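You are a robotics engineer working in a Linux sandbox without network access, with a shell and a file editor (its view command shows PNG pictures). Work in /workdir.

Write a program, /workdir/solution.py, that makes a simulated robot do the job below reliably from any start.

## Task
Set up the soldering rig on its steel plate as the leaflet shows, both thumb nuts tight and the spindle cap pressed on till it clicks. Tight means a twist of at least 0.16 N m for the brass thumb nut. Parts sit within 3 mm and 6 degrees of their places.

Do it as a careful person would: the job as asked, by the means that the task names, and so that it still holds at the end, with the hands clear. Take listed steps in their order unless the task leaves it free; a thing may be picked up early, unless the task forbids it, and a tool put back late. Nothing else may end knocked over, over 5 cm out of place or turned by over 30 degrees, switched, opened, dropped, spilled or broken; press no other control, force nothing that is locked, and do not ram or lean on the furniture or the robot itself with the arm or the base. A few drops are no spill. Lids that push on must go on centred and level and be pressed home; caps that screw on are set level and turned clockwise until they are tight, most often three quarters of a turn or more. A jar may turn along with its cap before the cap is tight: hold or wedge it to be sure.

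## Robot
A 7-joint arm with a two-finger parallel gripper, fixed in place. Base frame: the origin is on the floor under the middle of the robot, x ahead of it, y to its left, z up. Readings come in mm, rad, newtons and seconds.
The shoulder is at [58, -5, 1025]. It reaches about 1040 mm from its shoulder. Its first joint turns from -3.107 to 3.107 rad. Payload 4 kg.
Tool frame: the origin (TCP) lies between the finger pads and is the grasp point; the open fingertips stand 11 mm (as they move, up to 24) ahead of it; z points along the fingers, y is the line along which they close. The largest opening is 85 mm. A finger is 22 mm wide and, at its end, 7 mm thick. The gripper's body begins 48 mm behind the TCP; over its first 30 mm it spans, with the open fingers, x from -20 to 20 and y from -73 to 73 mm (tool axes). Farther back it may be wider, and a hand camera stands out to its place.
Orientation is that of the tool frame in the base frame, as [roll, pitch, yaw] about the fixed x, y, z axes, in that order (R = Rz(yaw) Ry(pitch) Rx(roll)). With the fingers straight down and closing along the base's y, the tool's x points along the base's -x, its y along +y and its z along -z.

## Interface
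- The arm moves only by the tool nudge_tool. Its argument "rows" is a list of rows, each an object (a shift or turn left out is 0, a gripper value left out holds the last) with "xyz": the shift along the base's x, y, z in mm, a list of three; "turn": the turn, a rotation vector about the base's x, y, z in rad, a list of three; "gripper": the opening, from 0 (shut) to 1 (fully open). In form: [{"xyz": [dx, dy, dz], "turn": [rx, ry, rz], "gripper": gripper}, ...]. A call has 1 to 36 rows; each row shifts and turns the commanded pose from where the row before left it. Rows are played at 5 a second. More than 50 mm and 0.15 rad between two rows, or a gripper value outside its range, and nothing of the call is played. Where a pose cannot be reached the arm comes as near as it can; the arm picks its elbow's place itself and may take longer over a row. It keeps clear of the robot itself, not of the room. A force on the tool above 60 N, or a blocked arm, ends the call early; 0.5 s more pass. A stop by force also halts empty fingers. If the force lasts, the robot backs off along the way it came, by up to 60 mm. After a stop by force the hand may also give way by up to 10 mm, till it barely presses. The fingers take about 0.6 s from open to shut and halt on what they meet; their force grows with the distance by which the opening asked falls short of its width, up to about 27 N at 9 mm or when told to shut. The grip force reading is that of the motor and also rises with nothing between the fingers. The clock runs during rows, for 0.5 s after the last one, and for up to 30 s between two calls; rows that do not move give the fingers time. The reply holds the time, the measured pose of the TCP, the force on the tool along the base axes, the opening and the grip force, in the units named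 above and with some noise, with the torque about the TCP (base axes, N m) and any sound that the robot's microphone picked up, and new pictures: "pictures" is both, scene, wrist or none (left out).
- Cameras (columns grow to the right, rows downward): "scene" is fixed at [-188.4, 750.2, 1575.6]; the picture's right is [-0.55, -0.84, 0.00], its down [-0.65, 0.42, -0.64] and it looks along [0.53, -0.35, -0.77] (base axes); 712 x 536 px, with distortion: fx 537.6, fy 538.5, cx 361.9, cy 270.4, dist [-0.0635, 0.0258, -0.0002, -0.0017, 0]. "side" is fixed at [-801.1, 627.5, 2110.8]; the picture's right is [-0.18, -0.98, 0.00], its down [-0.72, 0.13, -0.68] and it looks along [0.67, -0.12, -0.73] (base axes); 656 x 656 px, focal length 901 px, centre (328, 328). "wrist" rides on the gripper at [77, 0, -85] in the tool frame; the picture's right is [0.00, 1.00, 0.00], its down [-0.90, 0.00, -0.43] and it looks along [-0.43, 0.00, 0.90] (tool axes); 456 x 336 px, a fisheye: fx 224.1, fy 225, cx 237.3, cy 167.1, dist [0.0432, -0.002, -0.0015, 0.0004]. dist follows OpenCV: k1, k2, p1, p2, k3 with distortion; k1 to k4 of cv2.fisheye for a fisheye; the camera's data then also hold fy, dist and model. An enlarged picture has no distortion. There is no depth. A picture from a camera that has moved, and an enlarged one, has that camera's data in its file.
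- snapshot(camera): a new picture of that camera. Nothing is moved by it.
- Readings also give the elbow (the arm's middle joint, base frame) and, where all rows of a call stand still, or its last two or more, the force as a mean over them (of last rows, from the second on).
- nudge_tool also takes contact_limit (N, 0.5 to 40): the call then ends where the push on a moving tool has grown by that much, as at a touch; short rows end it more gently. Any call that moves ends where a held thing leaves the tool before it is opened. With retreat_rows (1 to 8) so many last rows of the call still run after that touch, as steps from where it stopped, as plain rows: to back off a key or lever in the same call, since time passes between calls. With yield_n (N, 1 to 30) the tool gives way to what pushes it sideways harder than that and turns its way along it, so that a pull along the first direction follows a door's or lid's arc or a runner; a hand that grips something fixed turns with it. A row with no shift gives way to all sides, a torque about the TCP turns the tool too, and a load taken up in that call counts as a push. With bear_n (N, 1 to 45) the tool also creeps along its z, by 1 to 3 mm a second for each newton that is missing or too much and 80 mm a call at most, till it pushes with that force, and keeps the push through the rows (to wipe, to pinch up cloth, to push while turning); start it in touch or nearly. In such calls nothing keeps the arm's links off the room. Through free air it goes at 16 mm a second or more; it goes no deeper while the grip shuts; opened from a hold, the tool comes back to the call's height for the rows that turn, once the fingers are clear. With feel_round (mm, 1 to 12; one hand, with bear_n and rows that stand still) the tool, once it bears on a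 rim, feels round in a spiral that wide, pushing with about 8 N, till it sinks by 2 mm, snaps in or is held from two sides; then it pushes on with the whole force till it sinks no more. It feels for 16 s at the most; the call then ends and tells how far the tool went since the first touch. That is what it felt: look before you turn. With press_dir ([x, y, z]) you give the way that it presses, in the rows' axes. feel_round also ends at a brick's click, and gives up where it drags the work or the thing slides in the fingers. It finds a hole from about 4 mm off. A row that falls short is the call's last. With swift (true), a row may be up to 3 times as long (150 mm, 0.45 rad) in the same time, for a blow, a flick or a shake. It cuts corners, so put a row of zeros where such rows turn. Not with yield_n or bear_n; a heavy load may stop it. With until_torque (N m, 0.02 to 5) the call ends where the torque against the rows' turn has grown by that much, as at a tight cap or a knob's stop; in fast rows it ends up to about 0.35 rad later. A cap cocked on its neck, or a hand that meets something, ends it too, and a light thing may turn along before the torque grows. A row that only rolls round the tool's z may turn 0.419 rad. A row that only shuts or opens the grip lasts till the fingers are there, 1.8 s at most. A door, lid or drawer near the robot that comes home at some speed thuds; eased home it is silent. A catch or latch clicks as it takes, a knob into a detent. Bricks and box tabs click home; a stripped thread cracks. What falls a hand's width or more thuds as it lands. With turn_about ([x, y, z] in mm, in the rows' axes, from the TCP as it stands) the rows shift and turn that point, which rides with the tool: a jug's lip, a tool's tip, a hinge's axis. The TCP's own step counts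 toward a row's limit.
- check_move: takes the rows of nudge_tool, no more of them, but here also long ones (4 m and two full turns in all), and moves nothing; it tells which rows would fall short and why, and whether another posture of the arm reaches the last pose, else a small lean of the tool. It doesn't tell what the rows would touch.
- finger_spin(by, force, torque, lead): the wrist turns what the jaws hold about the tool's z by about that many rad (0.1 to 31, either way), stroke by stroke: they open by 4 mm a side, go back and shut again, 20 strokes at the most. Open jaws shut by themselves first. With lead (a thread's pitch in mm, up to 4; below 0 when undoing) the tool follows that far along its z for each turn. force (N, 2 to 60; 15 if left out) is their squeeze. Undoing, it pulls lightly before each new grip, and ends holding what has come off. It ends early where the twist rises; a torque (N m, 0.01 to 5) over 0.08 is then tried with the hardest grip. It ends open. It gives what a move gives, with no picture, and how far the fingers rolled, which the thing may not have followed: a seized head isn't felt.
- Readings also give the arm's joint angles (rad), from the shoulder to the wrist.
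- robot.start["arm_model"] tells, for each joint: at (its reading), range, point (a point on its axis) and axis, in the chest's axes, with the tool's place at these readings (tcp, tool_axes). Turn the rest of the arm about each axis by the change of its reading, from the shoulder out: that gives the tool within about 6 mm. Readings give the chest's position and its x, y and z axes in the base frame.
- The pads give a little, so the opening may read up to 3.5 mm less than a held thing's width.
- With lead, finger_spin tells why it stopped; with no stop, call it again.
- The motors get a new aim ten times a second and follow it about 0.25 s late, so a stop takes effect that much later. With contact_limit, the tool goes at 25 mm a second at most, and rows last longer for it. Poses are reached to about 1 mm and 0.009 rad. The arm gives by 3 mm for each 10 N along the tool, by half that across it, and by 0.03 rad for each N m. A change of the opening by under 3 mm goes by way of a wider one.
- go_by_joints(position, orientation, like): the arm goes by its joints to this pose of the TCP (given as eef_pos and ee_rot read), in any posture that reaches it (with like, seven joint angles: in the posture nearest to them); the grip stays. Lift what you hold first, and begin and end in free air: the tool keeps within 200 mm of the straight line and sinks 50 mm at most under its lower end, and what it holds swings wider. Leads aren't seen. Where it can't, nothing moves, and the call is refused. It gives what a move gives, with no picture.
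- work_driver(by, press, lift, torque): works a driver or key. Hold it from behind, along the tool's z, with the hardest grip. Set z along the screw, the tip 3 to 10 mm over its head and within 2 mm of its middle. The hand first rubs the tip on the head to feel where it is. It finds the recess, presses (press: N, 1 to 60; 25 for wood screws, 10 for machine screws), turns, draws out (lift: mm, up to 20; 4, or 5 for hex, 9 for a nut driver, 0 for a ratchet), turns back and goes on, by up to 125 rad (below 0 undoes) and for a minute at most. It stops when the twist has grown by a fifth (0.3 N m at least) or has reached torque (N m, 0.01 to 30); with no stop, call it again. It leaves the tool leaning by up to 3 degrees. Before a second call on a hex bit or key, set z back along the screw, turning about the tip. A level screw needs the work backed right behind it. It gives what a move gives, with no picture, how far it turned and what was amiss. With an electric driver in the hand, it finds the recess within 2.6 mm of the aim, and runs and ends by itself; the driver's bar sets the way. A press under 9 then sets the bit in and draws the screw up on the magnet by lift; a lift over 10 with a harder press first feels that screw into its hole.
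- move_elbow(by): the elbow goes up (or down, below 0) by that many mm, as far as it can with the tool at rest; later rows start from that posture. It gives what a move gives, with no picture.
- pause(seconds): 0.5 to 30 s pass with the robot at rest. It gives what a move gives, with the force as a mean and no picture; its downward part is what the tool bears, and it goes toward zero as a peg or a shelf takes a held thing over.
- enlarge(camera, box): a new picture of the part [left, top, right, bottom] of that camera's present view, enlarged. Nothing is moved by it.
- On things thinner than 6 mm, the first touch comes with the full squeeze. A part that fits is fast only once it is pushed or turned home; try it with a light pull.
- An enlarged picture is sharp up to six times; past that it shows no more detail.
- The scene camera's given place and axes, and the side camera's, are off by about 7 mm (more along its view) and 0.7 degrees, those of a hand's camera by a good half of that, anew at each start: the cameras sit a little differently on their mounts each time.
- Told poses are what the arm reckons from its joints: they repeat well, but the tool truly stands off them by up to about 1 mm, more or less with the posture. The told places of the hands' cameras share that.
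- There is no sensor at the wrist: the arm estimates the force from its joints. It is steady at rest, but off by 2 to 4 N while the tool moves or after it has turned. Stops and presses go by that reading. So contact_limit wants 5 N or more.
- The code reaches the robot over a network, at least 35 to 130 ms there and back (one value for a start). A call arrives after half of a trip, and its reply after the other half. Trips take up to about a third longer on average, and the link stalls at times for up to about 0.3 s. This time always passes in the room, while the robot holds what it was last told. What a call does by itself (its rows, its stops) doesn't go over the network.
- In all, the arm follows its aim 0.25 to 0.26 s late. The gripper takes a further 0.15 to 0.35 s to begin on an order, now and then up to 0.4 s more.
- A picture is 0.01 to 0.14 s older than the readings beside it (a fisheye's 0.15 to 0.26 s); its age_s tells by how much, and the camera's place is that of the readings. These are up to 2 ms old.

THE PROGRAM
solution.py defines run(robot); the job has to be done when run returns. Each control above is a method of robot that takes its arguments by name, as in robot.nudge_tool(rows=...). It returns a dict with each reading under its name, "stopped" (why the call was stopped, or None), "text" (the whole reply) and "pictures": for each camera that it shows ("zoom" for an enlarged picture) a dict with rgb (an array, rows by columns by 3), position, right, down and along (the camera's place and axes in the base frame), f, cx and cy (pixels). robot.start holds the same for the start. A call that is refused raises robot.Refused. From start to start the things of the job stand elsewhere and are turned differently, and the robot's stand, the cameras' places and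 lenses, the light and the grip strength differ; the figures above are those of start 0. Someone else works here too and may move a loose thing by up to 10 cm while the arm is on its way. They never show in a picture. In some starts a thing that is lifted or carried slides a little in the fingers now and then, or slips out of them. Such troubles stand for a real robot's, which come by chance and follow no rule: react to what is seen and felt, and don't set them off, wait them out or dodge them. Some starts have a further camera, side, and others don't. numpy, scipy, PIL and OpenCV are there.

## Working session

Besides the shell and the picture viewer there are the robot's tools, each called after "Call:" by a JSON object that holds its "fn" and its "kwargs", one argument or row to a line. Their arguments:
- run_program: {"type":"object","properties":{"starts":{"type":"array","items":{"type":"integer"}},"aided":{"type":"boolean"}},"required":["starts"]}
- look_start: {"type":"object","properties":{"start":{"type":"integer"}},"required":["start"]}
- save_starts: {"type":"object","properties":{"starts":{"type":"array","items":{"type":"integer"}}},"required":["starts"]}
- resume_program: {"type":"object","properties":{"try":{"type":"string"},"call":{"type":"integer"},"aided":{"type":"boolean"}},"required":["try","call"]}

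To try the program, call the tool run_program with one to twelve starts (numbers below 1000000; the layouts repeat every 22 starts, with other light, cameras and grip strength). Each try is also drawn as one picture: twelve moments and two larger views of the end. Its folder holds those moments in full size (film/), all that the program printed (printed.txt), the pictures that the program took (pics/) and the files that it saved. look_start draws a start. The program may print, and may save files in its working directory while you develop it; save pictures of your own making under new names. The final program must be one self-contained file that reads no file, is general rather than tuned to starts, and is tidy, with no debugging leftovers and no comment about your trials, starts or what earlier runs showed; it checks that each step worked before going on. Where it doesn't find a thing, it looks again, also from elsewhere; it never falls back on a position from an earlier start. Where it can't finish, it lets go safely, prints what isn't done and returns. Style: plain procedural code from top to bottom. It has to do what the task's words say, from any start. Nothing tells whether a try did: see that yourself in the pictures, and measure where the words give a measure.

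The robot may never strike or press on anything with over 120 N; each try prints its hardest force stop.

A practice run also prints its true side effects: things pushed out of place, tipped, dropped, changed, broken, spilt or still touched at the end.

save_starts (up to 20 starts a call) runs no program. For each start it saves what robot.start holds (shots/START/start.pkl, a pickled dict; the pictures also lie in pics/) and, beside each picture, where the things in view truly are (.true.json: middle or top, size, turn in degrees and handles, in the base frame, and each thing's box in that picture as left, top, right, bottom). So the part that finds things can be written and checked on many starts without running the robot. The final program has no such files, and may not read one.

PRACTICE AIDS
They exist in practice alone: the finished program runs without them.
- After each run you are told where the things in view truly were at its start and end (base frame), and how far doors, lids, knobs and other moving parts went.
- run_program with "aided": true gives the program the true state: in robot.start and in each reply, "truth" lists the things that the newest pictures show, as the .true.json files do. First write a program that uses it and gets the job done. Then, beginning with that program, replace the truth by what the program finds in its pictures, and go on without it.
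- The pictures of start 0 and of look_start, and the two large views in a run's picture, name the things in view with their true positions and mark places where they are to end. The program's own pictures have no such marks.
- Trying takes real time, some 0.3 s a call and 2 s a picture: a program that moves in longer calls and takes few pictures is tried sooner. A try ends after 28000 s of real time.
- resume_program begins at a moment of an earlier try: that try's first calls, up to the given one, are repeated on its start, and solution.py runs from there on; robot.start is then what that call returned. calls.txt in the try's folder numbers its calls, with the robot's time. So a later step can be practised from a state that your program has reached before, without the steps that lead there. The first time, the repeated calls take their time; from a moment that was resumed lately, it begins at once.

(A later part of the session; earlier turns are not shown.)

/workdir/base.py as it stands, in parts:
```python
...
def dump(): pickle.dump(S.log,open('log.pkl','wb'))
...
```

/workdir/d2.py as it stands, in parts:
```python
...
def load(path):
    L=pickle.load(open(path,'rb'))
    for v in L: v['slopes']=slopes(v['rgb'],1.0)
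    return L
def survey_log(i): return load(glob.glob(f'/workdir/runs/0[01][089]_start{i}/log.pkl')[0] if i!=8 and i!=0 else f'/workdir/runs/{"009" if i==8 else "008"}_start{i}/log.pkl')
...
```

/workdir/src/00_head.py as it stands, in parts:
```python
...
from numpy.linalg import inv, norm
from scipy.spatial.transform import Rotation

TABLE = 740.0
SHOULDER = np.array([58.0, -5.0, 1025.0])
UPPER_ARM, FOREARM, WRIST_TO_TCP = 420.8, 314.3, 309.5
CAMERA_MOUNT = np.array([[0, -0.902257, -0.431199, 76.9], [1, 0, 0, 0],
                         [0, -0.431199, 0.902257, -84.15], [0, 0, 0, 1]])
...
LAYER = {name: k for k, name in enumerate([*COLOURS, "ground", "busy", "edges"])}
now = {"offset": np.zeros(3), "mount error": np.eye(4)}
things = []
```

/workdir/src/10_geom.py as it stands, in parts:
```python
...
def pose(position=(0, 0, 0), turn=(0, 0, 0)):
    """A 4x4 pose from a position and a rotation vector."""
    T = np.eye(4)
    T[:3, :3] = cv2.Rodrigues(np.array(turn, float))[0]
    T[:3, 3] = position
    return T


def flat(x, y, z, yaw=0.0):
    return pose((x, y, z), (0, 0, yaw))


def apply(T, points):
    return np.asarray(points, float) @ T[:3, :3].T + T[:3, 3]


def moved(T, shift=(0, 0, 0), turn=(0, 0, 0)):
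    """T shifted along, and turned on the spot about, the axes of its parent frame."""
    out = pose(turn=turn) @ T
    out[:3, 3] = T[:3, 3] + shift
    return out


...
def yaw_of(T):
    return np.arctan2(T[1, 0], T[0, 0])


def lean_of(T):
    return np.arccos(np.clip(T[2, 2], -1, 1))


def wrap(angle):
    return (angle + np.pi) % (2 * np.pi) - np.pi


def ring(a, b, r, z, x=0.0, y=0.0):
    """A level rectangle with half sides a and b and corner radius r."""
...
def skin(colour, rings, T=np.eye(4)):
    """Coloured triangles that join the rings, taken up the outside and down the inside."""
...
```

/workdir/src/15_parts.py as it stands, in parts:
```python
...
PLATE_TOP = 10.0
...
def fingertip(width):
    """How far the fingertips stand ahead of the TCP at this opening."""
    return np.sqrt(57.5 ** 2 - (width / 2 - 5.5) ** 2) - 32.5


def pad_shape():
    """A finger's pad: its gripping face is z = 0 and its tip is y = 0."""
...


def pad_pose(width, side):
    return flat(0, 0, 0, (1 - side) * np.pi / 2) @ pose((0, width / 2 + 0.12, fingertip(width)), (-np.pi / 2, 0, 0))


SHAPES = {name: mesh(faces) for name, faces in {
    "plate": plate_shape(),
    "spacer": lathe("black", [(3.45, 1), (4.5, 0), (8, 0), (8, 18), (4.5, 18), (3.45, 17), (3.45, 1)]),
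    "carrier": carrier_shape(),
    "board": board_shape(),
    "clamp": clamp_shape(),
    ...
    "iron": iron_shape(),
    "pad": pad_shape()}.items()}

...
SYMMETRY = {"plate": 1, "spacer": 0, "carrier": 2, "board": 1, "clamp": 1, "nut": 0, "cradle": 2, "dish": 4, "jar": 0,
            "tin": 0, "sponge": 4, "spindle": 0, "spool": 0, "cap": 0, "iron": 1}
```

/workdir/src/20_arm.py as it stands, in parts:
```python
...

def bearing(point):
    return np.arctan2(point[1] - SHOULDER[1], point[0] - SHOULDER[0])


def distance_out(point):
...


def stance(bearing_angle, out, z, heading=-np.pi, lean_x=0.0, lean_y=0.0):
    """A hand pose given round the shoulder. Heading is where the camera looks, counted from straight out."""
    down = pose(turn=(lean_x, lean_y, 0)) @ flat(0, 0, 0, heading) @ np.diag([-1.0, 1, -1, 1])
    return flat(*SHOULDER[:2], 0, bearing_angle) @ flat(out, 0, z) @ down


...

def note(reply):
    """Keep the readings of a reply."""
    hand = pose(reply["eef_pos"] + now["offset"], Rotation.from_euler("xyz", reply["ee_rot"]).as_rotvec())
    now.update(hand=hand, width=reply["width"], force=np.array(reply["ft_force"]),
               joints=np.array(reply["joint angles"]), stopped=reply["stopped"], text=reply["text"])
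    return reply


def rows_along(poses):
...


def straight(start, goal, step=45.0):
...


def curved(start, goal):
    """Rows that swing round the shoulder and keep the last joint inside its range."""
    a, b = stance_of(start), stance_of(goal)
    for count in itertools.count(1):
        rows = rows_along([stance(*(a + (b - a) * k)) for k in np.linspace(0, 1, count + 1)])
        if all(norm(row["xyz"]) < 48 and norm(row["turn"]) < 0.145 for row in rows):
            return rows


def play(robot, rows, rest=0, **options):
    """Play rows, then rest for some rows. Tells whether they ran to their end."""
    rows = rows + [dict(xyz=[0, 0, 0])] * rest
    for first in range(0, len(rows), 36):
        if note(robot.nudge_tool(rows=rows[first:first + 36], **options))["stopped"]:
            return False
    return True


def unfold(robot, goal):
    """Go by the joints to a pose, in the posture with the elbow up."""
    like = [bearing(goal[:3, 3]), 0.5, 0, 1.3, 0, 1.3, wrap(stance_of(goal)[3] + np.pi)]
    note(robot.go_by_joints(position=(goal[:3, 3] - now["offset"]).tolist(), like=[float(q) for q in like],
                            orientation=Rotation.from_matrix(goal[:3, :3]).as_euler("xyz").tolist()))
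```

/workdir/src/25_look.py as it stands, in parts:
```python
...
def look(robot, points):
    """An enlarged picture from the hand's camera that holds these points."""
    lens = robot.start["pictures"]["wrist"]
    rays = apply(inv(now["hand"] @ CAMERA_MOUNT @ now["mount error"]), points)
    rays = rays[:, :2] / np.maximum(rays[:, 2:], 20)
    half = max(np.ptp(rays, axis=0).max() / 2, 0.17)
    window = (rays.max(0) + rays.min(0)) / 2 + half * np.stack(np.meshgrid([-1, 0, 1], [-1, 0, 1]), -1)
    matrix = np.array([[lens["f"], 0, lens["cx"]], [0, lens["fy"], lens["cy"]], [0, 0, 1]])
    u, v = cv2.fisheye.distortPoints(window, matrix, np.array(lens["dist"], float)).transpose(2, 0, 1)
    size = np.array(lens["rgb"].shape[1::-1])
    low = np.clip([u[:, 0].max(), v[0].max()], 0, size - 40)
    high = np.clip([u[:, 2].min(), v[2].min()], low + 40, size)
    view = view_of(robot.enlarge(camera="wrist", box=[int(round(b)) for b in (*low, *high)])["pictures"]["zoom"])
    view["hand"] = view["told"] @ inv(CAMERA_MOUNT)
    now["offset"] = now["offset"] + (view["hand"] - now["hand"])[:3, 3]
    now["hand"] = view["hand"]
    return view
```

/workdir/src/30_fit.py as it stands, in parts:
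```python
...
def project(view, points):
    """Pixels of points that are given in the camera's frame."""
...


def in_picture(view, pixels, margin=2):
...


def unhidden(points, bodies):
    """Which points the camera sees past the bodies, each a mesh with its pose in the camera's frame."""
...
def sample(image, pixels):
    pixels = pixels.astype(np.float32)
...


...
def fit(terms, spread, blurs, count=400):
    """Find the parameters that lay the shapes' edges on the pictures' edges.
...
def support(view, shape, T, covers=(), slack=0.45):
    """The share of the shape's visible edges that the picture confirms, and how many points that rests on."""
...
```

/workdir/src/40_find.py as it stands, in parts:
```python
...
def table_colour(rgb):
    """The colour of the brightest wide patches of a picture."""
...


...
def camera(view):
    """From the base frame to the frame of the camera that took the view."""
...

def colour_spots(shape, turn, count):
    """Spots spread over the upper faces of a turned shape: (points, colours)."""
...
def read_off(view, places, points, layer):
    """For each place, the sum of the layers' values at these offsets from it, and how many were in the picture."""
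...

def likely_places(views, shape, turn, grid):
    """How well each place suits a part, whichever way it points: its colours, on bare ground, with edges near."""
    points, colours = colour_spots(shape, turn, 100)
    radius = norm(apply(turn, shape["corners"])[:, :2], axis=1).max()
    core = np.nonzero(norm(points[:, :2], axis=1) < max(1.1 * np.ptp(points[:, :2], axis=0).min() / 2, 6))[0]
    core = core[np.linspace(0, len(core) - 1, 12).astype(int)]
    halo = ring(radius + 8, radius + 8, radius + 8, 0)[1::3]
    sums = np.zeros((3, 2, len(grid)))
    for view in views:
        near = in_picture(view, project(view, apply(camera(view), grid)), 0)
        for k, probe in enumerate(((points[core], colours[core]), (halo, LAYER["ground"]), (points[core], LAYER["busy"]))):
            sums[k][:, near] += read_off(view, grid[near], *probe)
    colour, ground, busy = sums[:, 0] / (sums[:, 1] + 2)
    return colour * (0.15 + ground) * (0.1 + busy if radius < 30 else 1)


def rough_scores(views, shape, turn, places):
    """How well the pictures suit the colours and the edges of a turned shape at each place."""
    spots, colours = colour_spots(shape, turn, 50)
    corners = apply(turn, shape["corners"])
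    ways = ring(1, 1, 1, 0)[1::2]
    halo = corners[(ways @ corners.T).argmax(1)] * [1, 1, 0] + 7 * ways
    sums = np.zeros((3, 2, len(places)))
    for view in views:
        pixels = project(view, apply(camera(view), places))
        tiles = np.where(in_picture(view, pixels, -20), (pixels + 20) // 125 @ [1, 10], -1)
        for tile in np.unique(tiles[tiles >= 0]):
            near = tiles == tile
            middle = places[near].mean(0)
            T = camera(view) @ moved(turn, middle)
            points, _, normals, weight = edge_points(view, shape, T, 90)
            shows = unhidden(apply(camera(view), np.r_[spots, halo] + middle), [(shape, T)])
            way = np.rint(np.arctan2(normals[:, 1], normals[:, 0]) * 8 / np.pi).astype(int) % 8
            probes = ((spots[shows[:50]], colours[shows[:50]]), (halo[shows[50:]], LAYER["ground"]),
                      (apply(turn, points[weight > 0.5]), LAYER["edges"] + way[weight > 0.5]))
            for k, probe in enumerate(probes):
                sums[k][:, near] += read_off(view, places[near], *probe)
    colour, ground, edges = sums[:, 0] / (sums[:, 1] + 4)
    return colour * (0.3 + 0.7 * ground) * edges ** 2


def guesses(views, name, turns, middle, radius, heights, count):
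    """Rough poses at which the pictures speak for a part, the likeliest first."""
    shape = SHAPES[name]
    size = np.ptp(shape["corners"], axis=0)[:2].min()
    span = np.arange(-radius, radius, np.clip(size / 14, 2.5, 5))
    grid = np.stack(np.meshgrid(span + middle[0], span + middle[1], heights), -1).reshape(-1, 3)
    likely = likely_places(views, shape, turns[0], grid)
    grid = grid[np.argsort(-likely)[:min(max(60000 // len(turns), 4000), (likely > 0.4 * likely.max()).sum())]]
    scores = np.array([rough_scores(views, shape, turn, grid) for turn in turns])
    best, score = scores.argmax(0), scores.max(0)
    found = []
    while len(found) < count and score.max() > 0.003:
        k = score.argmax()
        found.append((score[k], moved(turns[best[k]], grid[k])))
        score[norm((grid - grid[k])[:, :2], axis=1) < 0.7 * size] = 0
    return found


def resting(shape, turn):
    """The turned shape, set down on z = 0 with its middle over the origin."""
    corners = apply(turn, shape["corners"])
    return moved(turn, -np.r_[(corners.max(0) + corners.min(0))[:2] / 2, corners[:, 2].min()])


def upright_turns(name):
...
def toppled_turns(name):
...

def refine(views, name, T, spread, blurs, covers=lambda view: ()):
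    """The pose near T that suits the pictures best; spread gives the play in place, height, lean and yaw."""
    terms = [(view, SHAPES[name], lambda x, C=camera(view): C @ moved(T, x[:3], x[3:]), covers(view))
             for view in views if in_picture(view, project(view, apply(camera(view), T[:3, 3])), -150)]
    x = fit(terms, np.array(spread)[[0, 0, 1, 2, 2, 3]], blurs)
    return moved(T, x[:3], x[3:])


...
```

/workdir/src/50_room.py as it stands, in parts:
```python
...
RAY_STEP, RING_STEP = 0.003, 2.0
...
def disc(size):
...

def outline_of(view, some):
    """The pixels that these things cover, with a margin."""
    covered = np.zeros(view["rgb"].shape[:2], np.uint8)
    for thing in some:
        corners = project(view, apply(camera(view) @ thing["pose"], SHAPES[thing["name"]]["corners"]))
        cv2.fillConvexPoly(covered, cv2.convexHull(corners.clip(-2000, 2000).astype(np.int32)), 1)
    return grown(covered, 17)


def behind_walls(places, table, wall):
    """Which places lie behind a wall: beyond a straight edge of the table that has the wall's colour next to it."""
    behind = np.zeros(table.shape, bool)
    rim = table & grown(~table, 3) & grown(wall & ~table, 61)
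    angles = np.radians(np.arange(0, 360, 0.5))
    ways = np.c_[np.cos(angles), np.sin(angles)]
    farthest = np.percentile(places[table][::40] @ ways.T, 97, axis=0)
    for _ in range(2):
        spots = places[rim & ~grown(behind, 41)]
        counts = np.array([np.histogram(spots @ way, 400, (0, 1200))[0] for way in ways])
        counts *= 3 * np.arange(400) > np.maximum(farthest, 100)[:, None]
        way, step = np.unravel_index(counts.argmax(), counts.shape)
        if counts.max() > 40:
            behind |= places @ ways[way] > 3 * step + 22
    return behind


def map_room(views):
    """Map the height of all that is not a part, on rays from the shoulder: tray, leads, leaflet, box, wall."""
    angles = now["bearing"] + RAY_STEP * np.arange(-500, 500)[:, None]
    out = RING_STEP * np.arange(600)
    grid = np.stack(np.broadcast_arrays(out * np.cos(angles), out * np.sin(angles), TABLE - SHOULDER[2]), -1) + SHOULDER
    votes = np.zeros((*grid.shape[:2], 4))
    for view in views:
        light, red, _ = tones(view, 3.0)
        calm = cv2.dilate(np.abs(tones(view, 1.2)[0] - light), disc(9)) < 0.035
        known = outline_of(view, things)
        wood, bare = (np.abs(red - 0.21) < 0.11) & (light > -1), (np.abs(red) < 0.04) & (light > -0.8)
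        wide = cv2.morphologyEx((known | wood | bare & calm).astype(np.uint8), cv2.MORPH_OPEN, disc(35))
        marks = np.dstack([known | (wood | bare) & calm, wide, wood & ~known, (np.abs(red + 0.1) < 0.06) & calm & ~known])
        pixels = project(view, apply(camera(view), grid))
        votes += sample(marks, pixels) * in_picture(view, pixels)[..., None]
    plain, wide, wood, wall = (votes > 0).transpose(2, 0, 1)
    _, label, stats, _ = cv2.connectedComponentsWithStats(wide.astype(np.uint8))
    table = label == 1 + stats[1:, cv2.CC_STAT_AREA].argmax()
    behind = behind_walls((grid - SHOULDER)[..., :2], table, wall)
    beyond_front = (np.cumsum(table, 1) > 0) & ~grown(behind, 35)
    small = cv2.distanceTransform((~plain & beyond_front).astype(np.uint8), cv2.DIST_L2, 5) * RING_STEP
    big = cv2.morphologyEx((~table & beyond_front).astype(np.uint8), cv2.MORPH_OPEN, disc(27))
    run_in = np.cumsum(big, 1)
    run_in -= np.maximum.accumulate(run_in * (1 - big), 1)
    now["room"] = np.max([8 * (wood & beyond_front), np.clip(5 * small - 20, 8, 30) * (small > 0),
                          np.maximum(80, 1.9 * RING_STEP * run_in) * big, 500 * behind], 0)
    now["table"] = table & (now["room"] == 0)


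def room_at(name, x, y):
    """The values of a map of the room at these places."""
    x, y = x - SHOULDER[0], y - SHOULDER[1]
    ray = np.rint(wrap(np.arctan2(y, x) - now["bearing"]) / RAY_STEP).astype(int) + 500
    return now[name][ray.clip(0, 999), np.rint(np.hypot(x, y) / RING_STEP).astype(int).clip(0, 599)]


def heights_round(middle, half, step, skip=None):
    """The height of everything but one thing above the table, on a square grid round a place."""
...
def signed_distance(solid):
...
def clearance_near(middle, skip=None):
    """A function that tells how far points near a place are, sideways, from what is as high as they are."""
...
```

View /tmp/a.png

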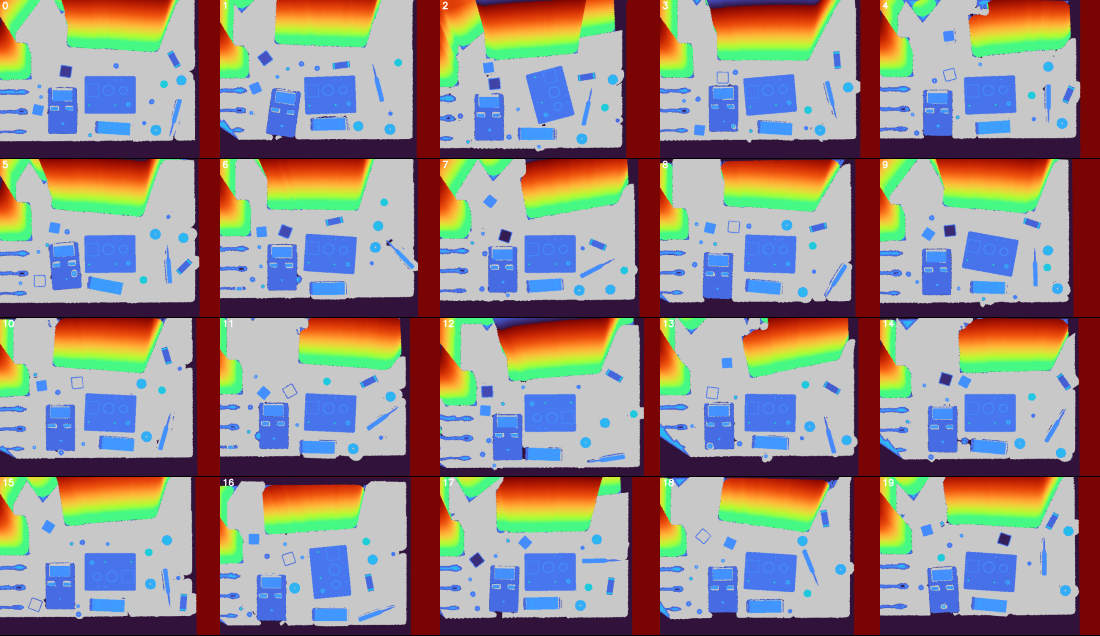

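```bash
cd /workdir && python - <<'E'
s=open('src/00_head.py').read()
s=s.replace("from scipy.spatial.transform","from scipy.spatial import ConvexHull\nfrom scipy.spatial.transform")
open('src/00_head.py','w').write(s)

s=open('src/20_arm.py').read()
a=s.index('def stance('); b=s.index('def note(')
s=s[:a]+'''def stance(bearing_angle, out, z, heading, tilt=0.0, roll=0.0):
    """A hand pose given round the shoulder.

    Heading is the way the camera looks, counted from straight out; tilt raises the camera's side of the hand.
    """
    turn = Rotation.from_euler("ZYX", [heading, tilt, roll]).as_rotvec()
    return flat(*SHOULDER[:2], 0, bearing_angle) @ pose((out, 0, z), turn) @ DOWN


def stance_of(T):
    """The figures that stance() makes T from, with the heading in the range that the last joint covers."""
    yaw, tilt, roll = Rotation.from_matrix((T @ DOWN)[:3, :3]).as_euler("ZYX")
    way = bearing(T[:3, 3])
    return np.array([way, distance_out(T[:3, 3]), T[2, 3], (yaw - way) % (2 * np.pi) - 2 * np.pi, tilt, roll])


def strain(hands):
    """How near these hand poses bring the arm, elbow up, to its limits: 0 is at ease, from 1 on is out of reach."""
    across, closing, along = np.moveaxis(hands[..., :3, :3], -1, 0)
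    wrist = hands[..., :3, 3] - WRIST_TO_TCP * along - SHOULDER
    span = norm(wrist, axis=-1, keepdims=True)
    up = [0, 0, 1] - wrist * wrist[..., 2:] / span ** 2
    foot = np.minimum((span ** 2 + UPPER_ARM ** 2 - FOREARM ** 2) / (2 * span), UPPER_ARM)
    forearm = wrist * (1 - foot / span) - np.sqrt(UPPER_ARM ** 2 - foot ** 2) * up / norm(up, axis=-1, keepdims=True)
    hinge = np.cross(forearm, along)
    bend = np.arctan2(norm(hinge, axis=-1), (forearm * along).sum(-1))
    roll = np.arctan2((hinge * across).sum(-1), -(hinge * closing).sum(-1))
    span = span[..., 0]
    return np.max([0 * span, (span - 690) / 36, (290 - span) / 38, (bend - 1.7) / 0.25, (0.6 - bend) / 0.3,
                   (np.abs(roll) - 2.2) / 0.45], 0)


'''+s[b:]
s=s.replace('''def bearing(point)''','''DOWN = np.diag([-1.0, 1, -1, 1])


def bearing(point)''')
a=s.index('def curved('); b=s.index('def play(')
s=s[:a]+'''def swing(stances, step):
    """Poses about a step apart that lead round the shoulder through these stances."""
    poses = [stance(*stances[0])]
    for a, b in zip(stances, stances[1:]):
        change = np.abs(b - a)
        far = np.hypot(change[0] * max(a[1], b[1]), norm(change[1:3]))
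        count = int(max(far, 330 * norm([abs((b - a)[[0, 3]].sum()), change[4:].sum()])) / step) + 1
        poses += [stance(*(a + (b - a) * k / count)) for k in range(1, count + 1)]
    return poses


'''+s[b:]
s=s.replace('''def unfold''','''def set_opening(robot, width):
    play(robot, [dict(gripper=float(np.clip((width + 0.3) / 85.2, 0, 1)))], rest=2)


def unfold''')
open('src/20_arm.py','w').write(s)

s=open('src/50_room.py').read()
s=s.replace('''def behind_walls''','''def within(places, points, margin):
    """Which places lie inside the convex outline of these points, seen from above."""
    sides = ConvexHull(points[:, :2]).equations
    return (places[..., :2] @ sides[:, :2].T + sides[:, 2]).max(-1) < margin


def behind_walls''')
a=s.index('    small = cv2.distanceTransform'); b=s.index('def room_at')
s=s[:a]+'''    small, big = opened(~plain & beyond_front, 4), opened(~table & beyond_front, 27)
    thickness = cv2.distanceTransform(small.astype(np.uint8), cv2.DIST_L2, 5) * RING_STEP
    run_in = np.cumsum(big, 1)
    run_in -= np.maximum.accumulate(run_in * ~big, 1)
    room = np.max([np.clip(5 * thickness - 20, 7.9, 20) * small, np.maximum(80, 1.9 * RING_STEP * run_in) * big,
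                   500 * behind], 0)
    count, label, stats, _ = cv2.connectedComponentsWithStats(opened(wood & table, 3).astype(np.uint8))
    for k in np.nonzero(stats[1:, cv2.CC_STAT_AREA] > 100)[0] + 1:
        tray = within(grid, grid[label == k], 0) if stats[k, cv2.CC_STAT_AREA] > 3000 else label == k
        room = np.maximum(room, 7.9 * tray)
    for thing in things:
        if thing["pose"][2, 3] > TABLE + 11 and lean_of(thing["pose"]) < 0.1:
            stand = within(grid, apply(thing["pose"], SHAPES[thing["name"]]["corners"]), -4)
            room = np.maximum(room, (thing["pose"][2, 3] - TABLE - 1) * stand)
    now.update(room=room, table=table & (room == 0))


'''+s[b:]
s=s.replace('''def outline_of''','''def opened(mask, size):
    return cv2.morphologyEx(mask.astype(np.uint8), cv2.MORPH_OPEN, disc(size)) > 0


def outline_of''').replace("cv2.morphologyEx((known | wood | bare & calm).astype(np.uint8), cv2.MORPH_OPEN, disc(35))","opened(known | wood | bare & calm, 35)").replace("sample(marks, pixels)","sample(marks.astype(np.uint8), pixels)").replace("count, label, stats, _ = cv2.connectedComponentsWithStats(opened","_, label, stats, _ = cv2.connectedComponentsWithStats(opened")
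open('src/50_room.py','w').write(s)

s=open('src/15_parts.py').read()
s=s.replace('''def pad_pose''','''def finger_shape():
    """The links that carry a pad, in the pad's frame."""
    levels = ((0, 0, 10), (13, 7.5, 10), (13, 12, 35), (13, 15.5, 48), (20, 25, 75), (0, 0, 75))
    return skin("black", [ring(a, b, 0, z, 0, -b) for a, b, z in levels], pose(turn=(-np.pi / 2, 0, 0)))


def pad_pose''').replace('''    "pad": pad_shape()}''','''    "pad": pad_shape(),
    "finger": finger_shape()}''')
open('src/15_parts.py','w').write(s)

s=open('src/40_find.py').read()
a=s.index('def refine(')
s=s[:a]+'''def covers(view, skip):
    """The fingers and the things that stand on the plate, which may hide others: meshes in the camera's frame."""
    bodies = [(name, view["hand"] @ pad_pose(view["width"], side)) for name in ("pad", "finger") for side in (1, -1)]
    bodies += [(thing["name"], thing["pose"]) for thing in things
               if all(thing is not other for other in skip) and ("seat" in thing or "held" in thing)]
    return [(SHAPES[name], camera(view) @ T) for name, T in bodies]


def refine(views, some, spread, blurs, frame=np.eye(4)):
    """Move some things, as one, to where they suit the pictures best.

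    Spread is the play of the first of them: three shifts and three turns along the frame's axes.
    """
    first = inv(frame) @ some[0]["pose"]

    def change(x):
        return frame @ moved(first, x[:3], x[3:]) @ inv(frame @ first)

    terms = [(view, SHAPES[thing["name"]], lambda x, C=camera(view), T=thing["pose"]: C @ change(x) @ T,
              [(SHAPES[other["name"]], camera(view) @ other["pose"]) for other in some if other is not thing]
              + covers(view, some)) for view in views for thing in some
             if in_picture(view, project(view, apply(camera(view), thing["pose"][:3, 3])), -250)]
    best = change(fit(terms, np.maximum(spread, 1e-4), blurs))
    for thing in some:
        thing["pose"] = best @ thing["pose"]


def agreement(views, thing):
    """How far the pictures' edges and colours bear out a thing's pose, from 0 to 1."""
    shape = SHAPES[thing["name"]]
    spots, colours = colour_spots(shape, thing["pose"], 150)
    edges, colour = np.zeros(2), np.zeros(2)
    for view in views:
        T, others = camera(view) @ thing["pose"], covers(view, [thing])
        share, count = support(view, shape, T, others)
        if count:
            edges += share * count, count
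            shows = unhidden(apply(camera(view), spots), [(shape, T), *others])
            colour += np.ravel(read_off(view, np.zeros((1, 3)), spots[shows], colours[shows]))
    thing["why"] = (edges[0] / (edges[1] + 20), colour[0] / (colour[1] + 5)) #D
    return (edges[0] / (edges[1] + 20)) ** 2 * np.sqrt(colour[0] / (colour[1] + 5))


'''
open('src/40_find.py','w').write(s)
s=open('src/25_look.py').read()
s=s.replace('''    view["hand"] = view["told"] @ inv(CAMERA_MOUNT)
''','''    view.update(hand=view["told"] @ inv(CAMERA_MOUNT), width=now["width"])
    keep(view) #D
''')
open('src/25_look.py','w').write(s)
E
cat > src/55_plan.py <<'E'
# ---------------------------------------------------------------- choosing grips and ways

# Where each part is gripped: x along it, the way the fingers close, its width there, the height of the fingertips
# and of the top of the gripped faces above its underside, and how much less this grip is liked.
SITES = {"spacer": [(0, 90, 16, 4, 18, 0)],
         "carrier": [(0, 90, 56, 0.7, 5.8, 0)],
         "board": [(0, 90, 49, -1.7, 1.6, 0)],
         "clamp": [(1, 90, 13.9, 3.7, 7.8, 0), (7, 0, 32, 1, 7.8, 6)],
         "nut": [(0, 90, 24, 3, 12.7, 0)],
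         "cradle": [(0, 90, 28, 1.5, 7.8, 0), (0, 0, 80, 1.5, 7.8, 3)],
         "dish": [(0, 90, 54.2, 5.3, 12.5, 0), (0, 0, 54.2, 5.3, 12.5, 0)],
         "jar": [(0, 90, 34.6, 14, 38, 0), (0, 90, 34.6, 24, 38, 0.5)],
         "tin": [(0, 90, 46.2, 9, 22.7, 0)],
         "sponge": [(0, 90, 47, 7.5, 16.5, 0), (0, 0, 47, 7.5, 16.5, 0)],
         "spindle": [(0, 90, 8, 17, 51, 0), (0, 90, 8, 30, 51, 0.5)],
         "spool": [(0, 90, 50, 1, 28, 0)],
         "cap": [(0, 90, 18, 3, 12, 0)],
         "iron": [(-27, 90, 19, 3, 13.4, 0), (-45, 90, 19, 3, 13.4, 0.7)]}
# These are let go a little above their seats, where the fingertips would meet what lies round them.
DROPS = {"board": 1.9, "sponge": 3.5}
TILTS = np.radians(np.arange(-55, 56, 5))


def hand_points(width):
    """Points on the outside of the hand at this opening, in the tool frame, and the room that each of them wants."""
    tip, y = fingertip(width), width / 2

    def sheet(x, low, high, z, step):
        spans = [np.linspace(a, b, int((b - a) / step) + 2) for a, b in (x, (low, high))]
        return np.stack(np.meshgrid(*spans, z), -1).reshape(-1, 3)

    pads = np.r_[sheet((-9, 9), y, y + 6.6, tip, 7), sheet((-11, 11), y, y + 6.8, [tip - 2, tip - 10], 7)]
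    links = np.concatenate([sheet((-13, 13), y + out - 8, y + out, tip - back, 9)
                            for back, out in ((18, 15), (27, 20), (35, 24), (48, 31))])
    body = np.concatenate([sheet((-20, 20), 0, max(y + 31, 62), [-48, -80], 21), sheet((40, 102), 0, 25, [-70, -125], 21),
                           *(ring(48, 48, 48, z)[:18:3] for z in range(-78, -360, -40))])
    room = np.repeat([3.0, 5.0, 14.0], [len(pads), len(links), len(body)])
    half = np.r_[pads, links, body]
    return np.r_[half, half * [1, -1, 1]], np.r_[room, room]


def lowest(hand, width):
    return apply(hand, hand_points(width)[0])[:, 2].min()


def grip_at(site, turn, tilt):
    """The hand's pose in a part's frame that grips it at a site, turned about its upright and tilted."""
    x, way, width, tips, top, _ = site
    hand = pose(turn=(0, tilt, 0)) @ DOWN
    pad = apply(hand, np.stack(np.meshgrid(np.arange(-11, 12), 0, fingertip(width) - np.arange(37)), -1).reshape(-1, 3))
    rise = tips - lowest(hand, width)
    touching = pad[pad[:, 2] + rise < top]
    return flat(x, 0, 0, np.radians(way - 90) + turn) @ moved(hand, (-touching[:, 0].mean(), 0, rise))


def trouble(hands, width, gap, clearance):
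    """How badly these hand poses suit the arm and what stands round them; from 10 on they will not do."""
    points, room = map(np.concatenate, zip(hand_points(min(width + 2 * gap, 85)), hand_points(width)))
    spots = np.einsum("nij,pj->npi", hands[:, :3, :3], points) + hands[:, None, :3, 3]
    spots[..., 2] -= (room - 3) / 2
    short = np.clip(1 - clearance(spots) / room, 0, 3).max(1)
    high = hands.copy()
    high[:, 2, 3] = np.maximum(high[:, 2, 3] + 50, TABLE + 110)
    effort = np.maximum(strain(hands), strain(high))
    return 6 * short ** 3 + effort ** 2 + 50 * np.maximum(effort - 1, 0) + 10 * (effort > 1)


def alike(name, T):
    """All poses in which a part stands as it does at T."""
    count = SYMMETRY[name] or 72
    return np.array([T @ flat(0, 0, 0, 2 * np.pi * k / count) for k in range(count)])


def ways_to_pick(thing):
    """For each grip on a thing: its cost, the hand's pose, the thing's pose in the hand, its width, the finger gap."""
    name, T = thing["name"], thing["pose"]
    clearance = clearance_near(T[:3, 3], thing)
    floor = max(apply(T, SHAPES[name]["corners"])[:, 2].min(), TABLE)
    for site, turn, tilt in itertools.product(SITES[name], (0, np.pi) if SYMMETRY[name] else (0,), TILTS):
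        width = site[2]
        grip = grip_at(site, turn, tilt)
        hands = alike(name, T) @ grip
        hands = hands[(np.abs(hands[:, 2, 1]) < 0.12) & (hands[:, 2, 2] < -0.55)]
        if not len(hands):
            continue
        rises = np.array([max(floor + 1 - lowest(hand, width), 0) * (lean_of(T) > 0.2) for hand in hands])
        hands[:, 2, 3] += rises
        costs = np.array([trouble(hands, width, gap, clearance) + extra for gap, extra in ((6, 0), (3, 0.4))])
        costs += site[5] + 3 * tilt ** 2 + 3 * (1 - hands[:, 2, 2] ** 2) + (rises / 4) ** 2
        gap, k = np.unravel_index(costs.argmin(), costs.shape)
        stands = alike(name, T)[np.abs(alike(name, T) @ grip - moved(hands[k], (0, 0, -rises[k]))).sum((1, 2)).argmin()]
        yield dict(cost=costs.min(), hand=hands[k], held=inv(hands[k]) @ stands, width=width, gap=(6, 3)[gap])


def way_to_place(goals, held, width, clearance):
    """The least trouble with which a held thing is brought to one of these poses, and that pose."""
    costs = trouble(goals @ inv(held), width, 2.5, clearance)
    return costs.min(), goals[costs.argmin()]


def free_spot(thing):
    """A clear piece of table within easy reach, on which a thing can be set down to be gripped anew."""
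    middle = stance(now["bearing"], 520, 0, 0)[:3, 3]
    x, y = np.meshgrid(*(m + np.arange(-400, 400, 4.0) for m in middle[:2]))
    free = 4 * signed_distance((heights_round(middle, 400, 4.0, thing) > 0) | ~room_at("table", x, y))
    high = 4 * signed_distance(room_at("room", x, y) > 50)
    merit = np.minimum(free, 55) + 0.3 * np.minimum(high, 150) - 0.1 * np.abs(distance_out((x, y)) - 520)
    return np.array([x.flat[merit.argmax()], y.flat[merit.argmax()], TABLE])


def plan_move(thing, seat):
    """The best grip for taking a thing to its seat, or to a free spot if no grip serves for both ends."""
    name, picks = thing["name"], list(ways_to_pick(thing))
    spot = free_spot(thing)
    ends = [(0, alike(name, moved(seat, (0, 0, DROPS.get(name, 0))))),
            (5, np.array([flat(*spot, yaw) for yaw in np.arange(72) * np.pi / 36]))]
    plans = []
    for extra, goals in ends:
        clearance = clearance_near(goals[0, :3, 3], thing)
        for pick in picks:
            sunk = max(TABLE + 0.7 - lowest(goals[0] @ inv(pick["held"]), pick["width"]), 0)
            cost, goal = way_to_place(pose((0, 0, sunk)) @ goals, pick["held"], pick["width"], clearance)
            plans.append(dict(pick, cost=pick["cost"] + cost + extra + sunk, goal=goal, direct=extra == 0))
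    return min(plans, key=lambda plan: plan["cost"], default=None)


def route(goal):
    """The lowest clear way from the hand's pose to the goal: its cost and the stances that it passes through."""
    points = hand_points(now["width"])[0]
    held = [thing for thing in things if "held" in thing]
    for thing in held:
        points = np.r_[points, apply(thing["held"], SHAPES[thing["name"]]["corners"][::3])]
    middle = stance(now["bearing"], 550, 0, 0)[:3, 3]
    heights = cv2.dilate(heights_round(middle, 750, 3.0, *held).astype(np.float32), disc(7))
    a, b = stance_of(now["hand"]), stance_of(goal)
    levels = max(a[2], b[2]) + np.arange(0, 200, 12)
    turning_places = (a[:2], b[:2], (a + b)[:2] / 2, (now["bearing"], 520), ((a[0] + b[0]) / 2, 520))
    best = (np.inf, None)
    for stances in [np.array([a, b])] + [np.array([a, np.r_[p, a[2:]], np.r_[p, b[2:]], b]) for p in turning_places]:
        stances[:, 2] = 0
        hands = np.array(swing(stances, 12))
        spots = np.einsum("nij,pj->npi", hands[:, :3, :3], points) + hands[:, None, :3, 3]
        column, row = np.moveaxis(((spots[..., :2] - middle[:2] + 750) / 3).round().astype(int).clip(0, 499), -1, 0)
        needed = TABLE + 12 + heights[row, column] - spots[..., 2]
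        for level in levels:
            beyond = np.maximum(strain(pose((0, 0, level)) @ hands) - 1, 0).max()
            cost = 20 * (needed > level).sum() + 3000 * beyond + level - levels[0] + len(hands)
            if cost < best[0]:
                best = cost, stances + [0, 0, level, 0, 0, 0]
    return best


def travel(robot, goal):
    """Go up, over and down to a pose. Tells whether the hand got there."""
    cost, stances = route(goal)
    step = 30 if any("held" in thing for thing in things) else 45
    over = swing(stances, step)
    say("travel", int(cost), len(stances), "level", int(stances[0, 2] - TABLE)) #D
    if over[0][2, 3] > now["hand"][2, 3] + 3 and not play(robot, straight(now["hand"], over[0], step)):
        return False
    return (play(robot, rows_along(over)) and play(robot, straight(now["hand"], goal, step), rest=2)
            and norm((now["hand"] - goal)[:3, 3]) < 6)


E
cat > src/60_survey.py <<'E'
# ---------------------------------------------------------------- surveying the table

KIT = ["spacer", "spacer", "carrier", "board", "clamp", "clamp", "nut", "nut", "cradle", "dish", "jar", "tin", "sponge",
       "spindle", "spool", "cap", "iron"]
# Bearing from the middle of the work place (degrees), distance out, and tilt (degrees) of the hand for a survey.
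STATIONS = [(-12, 460, -22), (-8, 600, 0), (8, 500, 0), (24, 600, 0), (40, 540, 0)]
SURVEY_HEIGHT = 1060.0
COARSE, FINE = (3, 2, 1.3, 0.9, 0.6, 0.5), (2, 1.3, 0.9, 0.6, 0.4, 0.3, 0.2)
PLAUSIBLE = 0.13


def survey(robot, aside=0.0):
    """Pictures of the whole work place from high above."""
    views = []
    for offset, out, tilt in STATIONS:
        way = now["bearing"] + np.radians(offset + aside)
        goal = stance(way, out, SURVEY_HEIGHT, -np.pi / 2, np.radians(tilt))
        if now["joints"][1] < 0 and "room" not in now or abs(now["joints"][2]) > 1.5 and "room" not in now:
            unfold(robot, goal)
        if "room" in now:
            travel(robot, goal)
        else:
            play(robot, rows_along(swing([stance_of(now["hand"]), stance_of(goal)], 45)), rest=2)
        left, right = (-20, -360) if tilt else (160, -140)
        for r in (330, 570, 810):
            corners = [(r + k, y, TABLE) for k in (-150, 150) for y in (left, right)]
            views.append(look(robot, apply(flat(*SHOULDER[:2], 0, way), corners)))
    return views


def look_at_fingers(robot):
    views = []
    for width in (49, 85):
        set_opening(robot, width)
        tip = fingertip(width)
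        corners = itertools.product((-14, 14), (-width / 2 - 10, width / 2 + 10), (tip - 40, tip + 3))
        views.append(look(robot, apply(now["hand"], list(corners))))
    return views


def calibrate(finger_views, views=(), plate=None):
    """Find how the camera sits on the hand, from the finger pads and from the plate as seen from several places."""
    def mount(x):
        return pose(x[:3], x[3:6])

    terms = [(view, SHAPES["pad"], lambda x, w=view["width"], side=side: inv(CAMERA_MOUNT @ mount(x)) @ pad_pose(w + x[6], side), ())
             for view in finger_views for side in (1, -1)]
    terms += [(view, SHAPES["plate"], lambda x, T=view["told"]: inv(T @ mount(x)) @ moved(plate["pose"], x[7:10], (0, 0, x[10])), ())
              for view in views]
    x = fit(terms, np.array([5, 5, 5, 0.007, 0.007, 0.007, 0.15, 4, 4, 0.7, 0.02]), (6, 4, 3, 2, 1.5, 1, 0.7, 0.5, 0.3, 0.2))
    now["mount error"] = mount(x)
    if plate:
        plate["pose"] = moved(plate["pose"], x[7:10], (0, 0, x[10]))


def play_of(thing, shift):
    """How far a loose thing's pose may be off: one that stands upright stays so, and at its height."""
    if lean_of(thing["pose"]) > 0.05:
        return shift, shift, 3, 0.3, 0.3, 0.2
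    return shift, shift, 0.5, 0, 0, 0.1 * (SYMMETRY[thing["name"]] > 0)


def candidates(views, name, middle, radius, heights, toppled=False):
    """Poses at which the pictures show a part, each with its score."""
    turns = toppled_turns(name) if toppled else upright_turns(name)
    small = np.ptp(SHAPES[name]["corners"], axis=0)[:2].max() < 35
    found = []
    for _, T in guesses(views, name, turns, middle, radius, heights, 6 if small else 3):
        centre = apply(T, SHAPES[name]["corners"]).mean(0)
        for flip in (0, np.pi) if SYMMETRY[name] == 1 and not toppled else (0,):
            thing = dict(name=name, pose=pose(centre, (0, 0, flip)) @ pose(-centre) @ T)
            refine(views, [thing], play_of(thing, 3), (6, 4) * (name == "plate") + COARSE)
            found.append(dict(thing, score=agreement(views, thing)))
    return found


def middle_of(thing):
    corners = SHAPES[thing["name"]]["corners"]
    return apply(thing["pose"], (corners.max(0) + corners.min(0)) / 2)


def overlap(a, b):
    """Whether the middle of one thing lies within the other."""
    def inside(one, other):
        corners = SHAPES[other["name"]]["corners"]
        spot = apply(inv(other["pose"]), middle_of(one))
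        top = PLATE_TOP - 3 if other["name"] == "plate" else corners[:, 2].max()
        return (spot > corners.min(0) - 5).all() and (spot < np.r_[corners.max(0)[:2], top] + 5).all()
    return inside(a, b) or inside(b, a)


def missing():
    names = list(KIT)
    for thing in things[1:]:
        names.remove(thing["name"])
    return names


def find_missing(views, middle, radius, dropped=False):
    """Search the pictures for the parts whose places are not known, standing upright and then toppled."""
    for toppled in (False, True):
        found = []
        for name in dict.fromkeys(missing()):
            heights = [0, 8] if np.ptp(SHAPES[name]["corners"], axis=0)[:2].max() < 60 else [0]
            heights = {"carrier": [14], "board": [16], "clamp": [13]}.get(name, []) * (not toppled) + heights
            found += candidates(views, name, middle, radius, TABLE + np.array(heights), toppled)
        for thing in sorted(found, key=lambda thing: -thing["score"]):
            refuted = [other for other in now["refuted"] if other["name"] == thing["name"]]
            if (thing["score"] > PLAUSIBLE and thing["name"] in missing()
                    and not any(overlap(thing, other) for other in things + refuted)):
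                things.append(thing)
                say("found", thing["name"], thing["pose"][:3, 3], np.degrees(lean_of(thing["pose"])), thing["score"]) #D


def get_bearings(robot):
    """Find the plate, the parts and what else stands on the table. Tells whether the plate was found."""
    scene = robot.start["pictures"]["scene"]
    middle = scene["position"] + scene["along"] * (TABLE - scene["position"][2]) / scene["along"][2]
    now.update(bearing=bearing(middle), refuted=[])
    for aside in (0, 6, 25):
        views = survey(robot, aside)
        now["white"] = np.median([table_colour(view["rgb"]) for view in views], 0)
        finger_views = look_at_fingers(robot)
        calibrate(finger_views)
        plate = max(candidates(views, "plate", middle, 300, [TABLE]), key=lambda thing: thing["score"], default=None)
        if plate:
            calibrate(finger_views, views, plate)
            say("plate", plate["pose"][:3, 3], np.degrees(yaw_of(plate["pose"])), plate["score"], agreement(views, plate)) #D
            if agreement(views, plate) > PLAUSIBLE:
                things.append(plate)
                find_missing(views, plate["pose"][:3, 3], 560)
                map_room(views)
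                return True
    return False


E
cat > src/05_debug.py <<'E'
import pickle, time #D
np.set_printoptions(precision=2, suppress=True, linewidth=200) #D
LOG = [] #D
def say(*a): #D
    print(*[round(float(x), 2) if isinstance(x, (float, np.floating)) else x for x in a]) #D
def keep(view): #D
    LOG.append(view) #D
E
cat > t4.py <<'E'
from d2 import *
res=pickle.load(open('calib.pkl','rb'))
say=lambda *a: None
for i in [int(a) for a in sys.argv[1:]]:
    L=survey_log(i); M,P=res[i]; S=[v for v in L if v['tag']=='survey']; F=[v for v in L if v['tag']=='fing']
    now.clear(); things.clear(); now.update({'offset':np.zeros(3),'mount error':np.eye(4)})
    survey=lambda r,a: S; look_at_fingers=lambda r: F
    class Rb: start=pickle.load(open(f'shots/{i}/start.pkl','rb'))
    t=time.time(); ok=get_bearings(Rb); D=inv(M)@now['mount error']
    out=[]
    for g in things:
        c=[(norm((g['pose']-T)[:3,3]),abs(wrap((yaw_of(g['pose'])-yaw_of(T))*SYMMETRY[n]))/max(SYMMETRY[n],1)) for n,T in P if n==g['name']]
        d,y=min(c+[(999,0)])
        if d>1.2 or y>.03 or g['score']<.2 or lean_of(g['pose'])>.05: out.append(f"{g['name']} d{d:.1f} y{y:.2f} s{g['score']:.2f} z{g['pose'][2,3]-740:.1f} l{np.degrees(lean_of(g['pose'])):.0f}")
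    print(i,ok,int(time.time()-t),D[:3,3],missing(),' | '.join(out),flush=True)
    pickle.dump((dict(now),list(things)),open(f'/tmp/state{i}.pkl','wb'))
E
export MALLOC_MMAP_THRESHOLD_=2000000000 MALLOC_TRIM_THRESHOLD_=2000000000 OMP_NUM_THREADS=1 OPENBLAS_NUM_THREADS=1; python t4.py 0 & python t4.py 6; wait
```

```text
Traceback (most recent call last):
  File "/workdir/t4.py", line 9, in <module>
    t=time.time(); ok=get_bearings(Rb); D=inv(M)@now['mount error']
                      ~~~~~~~~~~~~^^^^
  File "/workdir/src/60_survey.py", line 121, in get_bearings
    views = survey(robot, aside)
  File "/workdir/src/60_survey.py", line 18, in survey
    if now["joints"][1] < 0 and "room" not in now or abs(now["joints"][2]) > 1.5 and "room" not in now:
       ~~~^^^^^^^^^^
KeyError: 'joints'
Traceback (most recent call last):
  File "/workdir/t4.py", line 9, in <module>
    t=time.time(); ok=get_bearings(Rb); D=inv(M)@now['mount error']
                      ~~~~~~~~~~~~^^^^
  File "/workdir/src/60_survey.py", line 121, in get_bearings
    views = survey(robot, aside)
  File "/workdir/src/60_survey.py", line 18, in survey
    if now["joints"][1] < 0 and "room" not in now or abs(now["joints"][2]) > 1.5 and "room" not in now:
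       ~~~^^^^^^^^^^
KeyError: 'joints'
```

```bash
cd /workdir && sed -i 's/^say=lambda \*a: None/import d2; d2.say=lambda *a: None/; s/survey=lambda r,a: S; look_at_fingers=lambda r: F/d2.survey=lambda r,a: S; d2.look_at_fingers=lambda r: F/' t4.py && echo 'export MALLOC_MMAP_THRESHOLD_=2000000000 MALLOC_TRIM_THRESHOLD_=2000000000 OMP_NUM_THREADS=1 OPENBLAS_NUM_THREADS=1; cd /workdir' > env.sh && . ./env.sh; python t4.py 0 & python t4.py 6; wait
```

```text
0 True 102 [0.   0.04 0.  ] [] cap d999.0 y0.00 s0.46 z-0.5 l0 | nut d239.3 y0.00 s0.36 z-0.4 l0 | iron d2.5 y0.03 s0.18 z-0.1 l0 | tin d11.8 y0.00 s0.18 z8.0 l0
6 True 114 [-0.03  0.07 -0.02] [] cap d999.0 y0.00 s0.55 z-0.9 l0 | nut d999.0 y0.00 s0.27 z-0.2 l0 | iron d2.3 y0.02 s0.26 z0.0 l0 | cradle d0.3 y0.00 s0.19 z-0.1 l0 | tin d0.4 y0.00 s0.18 z0.1 l0 | dish d0.3 y0.00 s0.17 z0.2 l0 | nut d999.0 y0.00 s0.25 z10.4 l96
```

```bash
. /workdir/env.sh && python - <<'E'
s=open('src/40_find.py').read()
s=s.replace("def likely_places(views, shape, turn, grid):","def likely_places(views, shape, turn, grid, floor):").replace('(halo, LAYER["ground"])','(halo, LAYER[floor])')
s=s.replace("def rough_scores(views, shape, turn, places):","def rough_scores(views, shape, turn, places, floor):").replace('(halo[shows[50:]], LAYER["ground"])','(halo[shows[50:]], LAYER[floor])')
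a=s.index('def guesses'); b=s.index('def resting')
s=s[:a]+'''def guesses(views, name, turns, middle, radius, floors, count):
    """Rough poses at which the pictures speak for a part, the likeliest first. A floor is a height and a colour."""
    shape = SHAPES[name]
    size = np.ptp(shape["corners"], axis=0)[:2].min()
    span = np.arange(-radius, radius, np.clip(size / 14, 2.5, 5))
    level = np.stack(np.meshgrid(span + middle[0], span + middle[1], TABLE), -1).reshape(-1, 3)
    likely = np.array([likely_places(views, shape, turns[0], level + [0, 0, z], floor) for z, floor in floors])
    least = max(np.sort(likely, None)[-min(max(60000 // len(turns), 4000), likely.size)], 0.4 * likely.max())
    grids = [level[merit > least] + [0, 0, z] for merit, (z, _) in zip(likely, floors)]
    scores = np.array([np.concatenate([rough_scores(views, shape, turn, grid, floor) for grid, (_, floor) in zip(grids, floors)])
                       for turn in turns])
    grid, best, score = np.concatenate(grids), scores.argmax(0), scores.max(0)
    found = []
    while len(found) < count and score.max(initial=0) > 0.003:
        k = score.argmax()
        found.append(moved(turns[best[k]], grid[k]))
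        score[norm((grid - grid[k])[:, :2], axis=1) < 0.7 * size] = 0
    return found


'''+s[b:]
open('src/40_find.py','w').write(s)
s=open('src/60_survey.py').read()
s=s.replace("radius, heights, toppled=False","radius, floors, toppled=False").replace("for _, T in guesses(views, name, turns, middle, radius, heights,","for T in guesses(views, name, turns, middle, radius, floors,")
a=s.index("            heights = [0, 8]"); b=s.index("        for thing in sorted(found")
s=s[:a]+'''            floors = [(0, "ground"), (8, "wood")] + [(PLATE_TOP, "steel")] * dropped
            if name in STANDS and not toppled:
                floors = [STANDS[name]] + floors * dropped
            found += candidates(views, name, middle, radius, floors, toppled)
'''+s[b:]
s=s.replace("300, [TABLE])",'300, [(0, "ground")])').replace('''SURVEY_HEIGHT =''','''# These parts wait on stands: their heights, and the colour round them.
STANDS = {"carrier": (14, "ground"), "board": (16, "wood"), "clamp": (13, "wood")}
SURVEY_HEIGHT =''')
s=s.replace('''        if now["joints"][1] < 0 and "room" not in now or abs(now["joints"][2]) > 1.5 and "room" not in now:
''','''        if "room" not in now and (now["joints"][1] < 0 or abs(now["joints"][2]) > 1.5):
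''')
open('src/60_survey.py','w').write(s)
E
(python t4.py 0 2 4 6 8 10 12 14 16 18 > /tmp/o1 2>&1 &) ; (python t4.py 1 3 5 7 9 11 13 15 17 19 > /tmp/o2 2>&1 &); sleep 5; cat /tmp/o1
```

```text
(no output)
```

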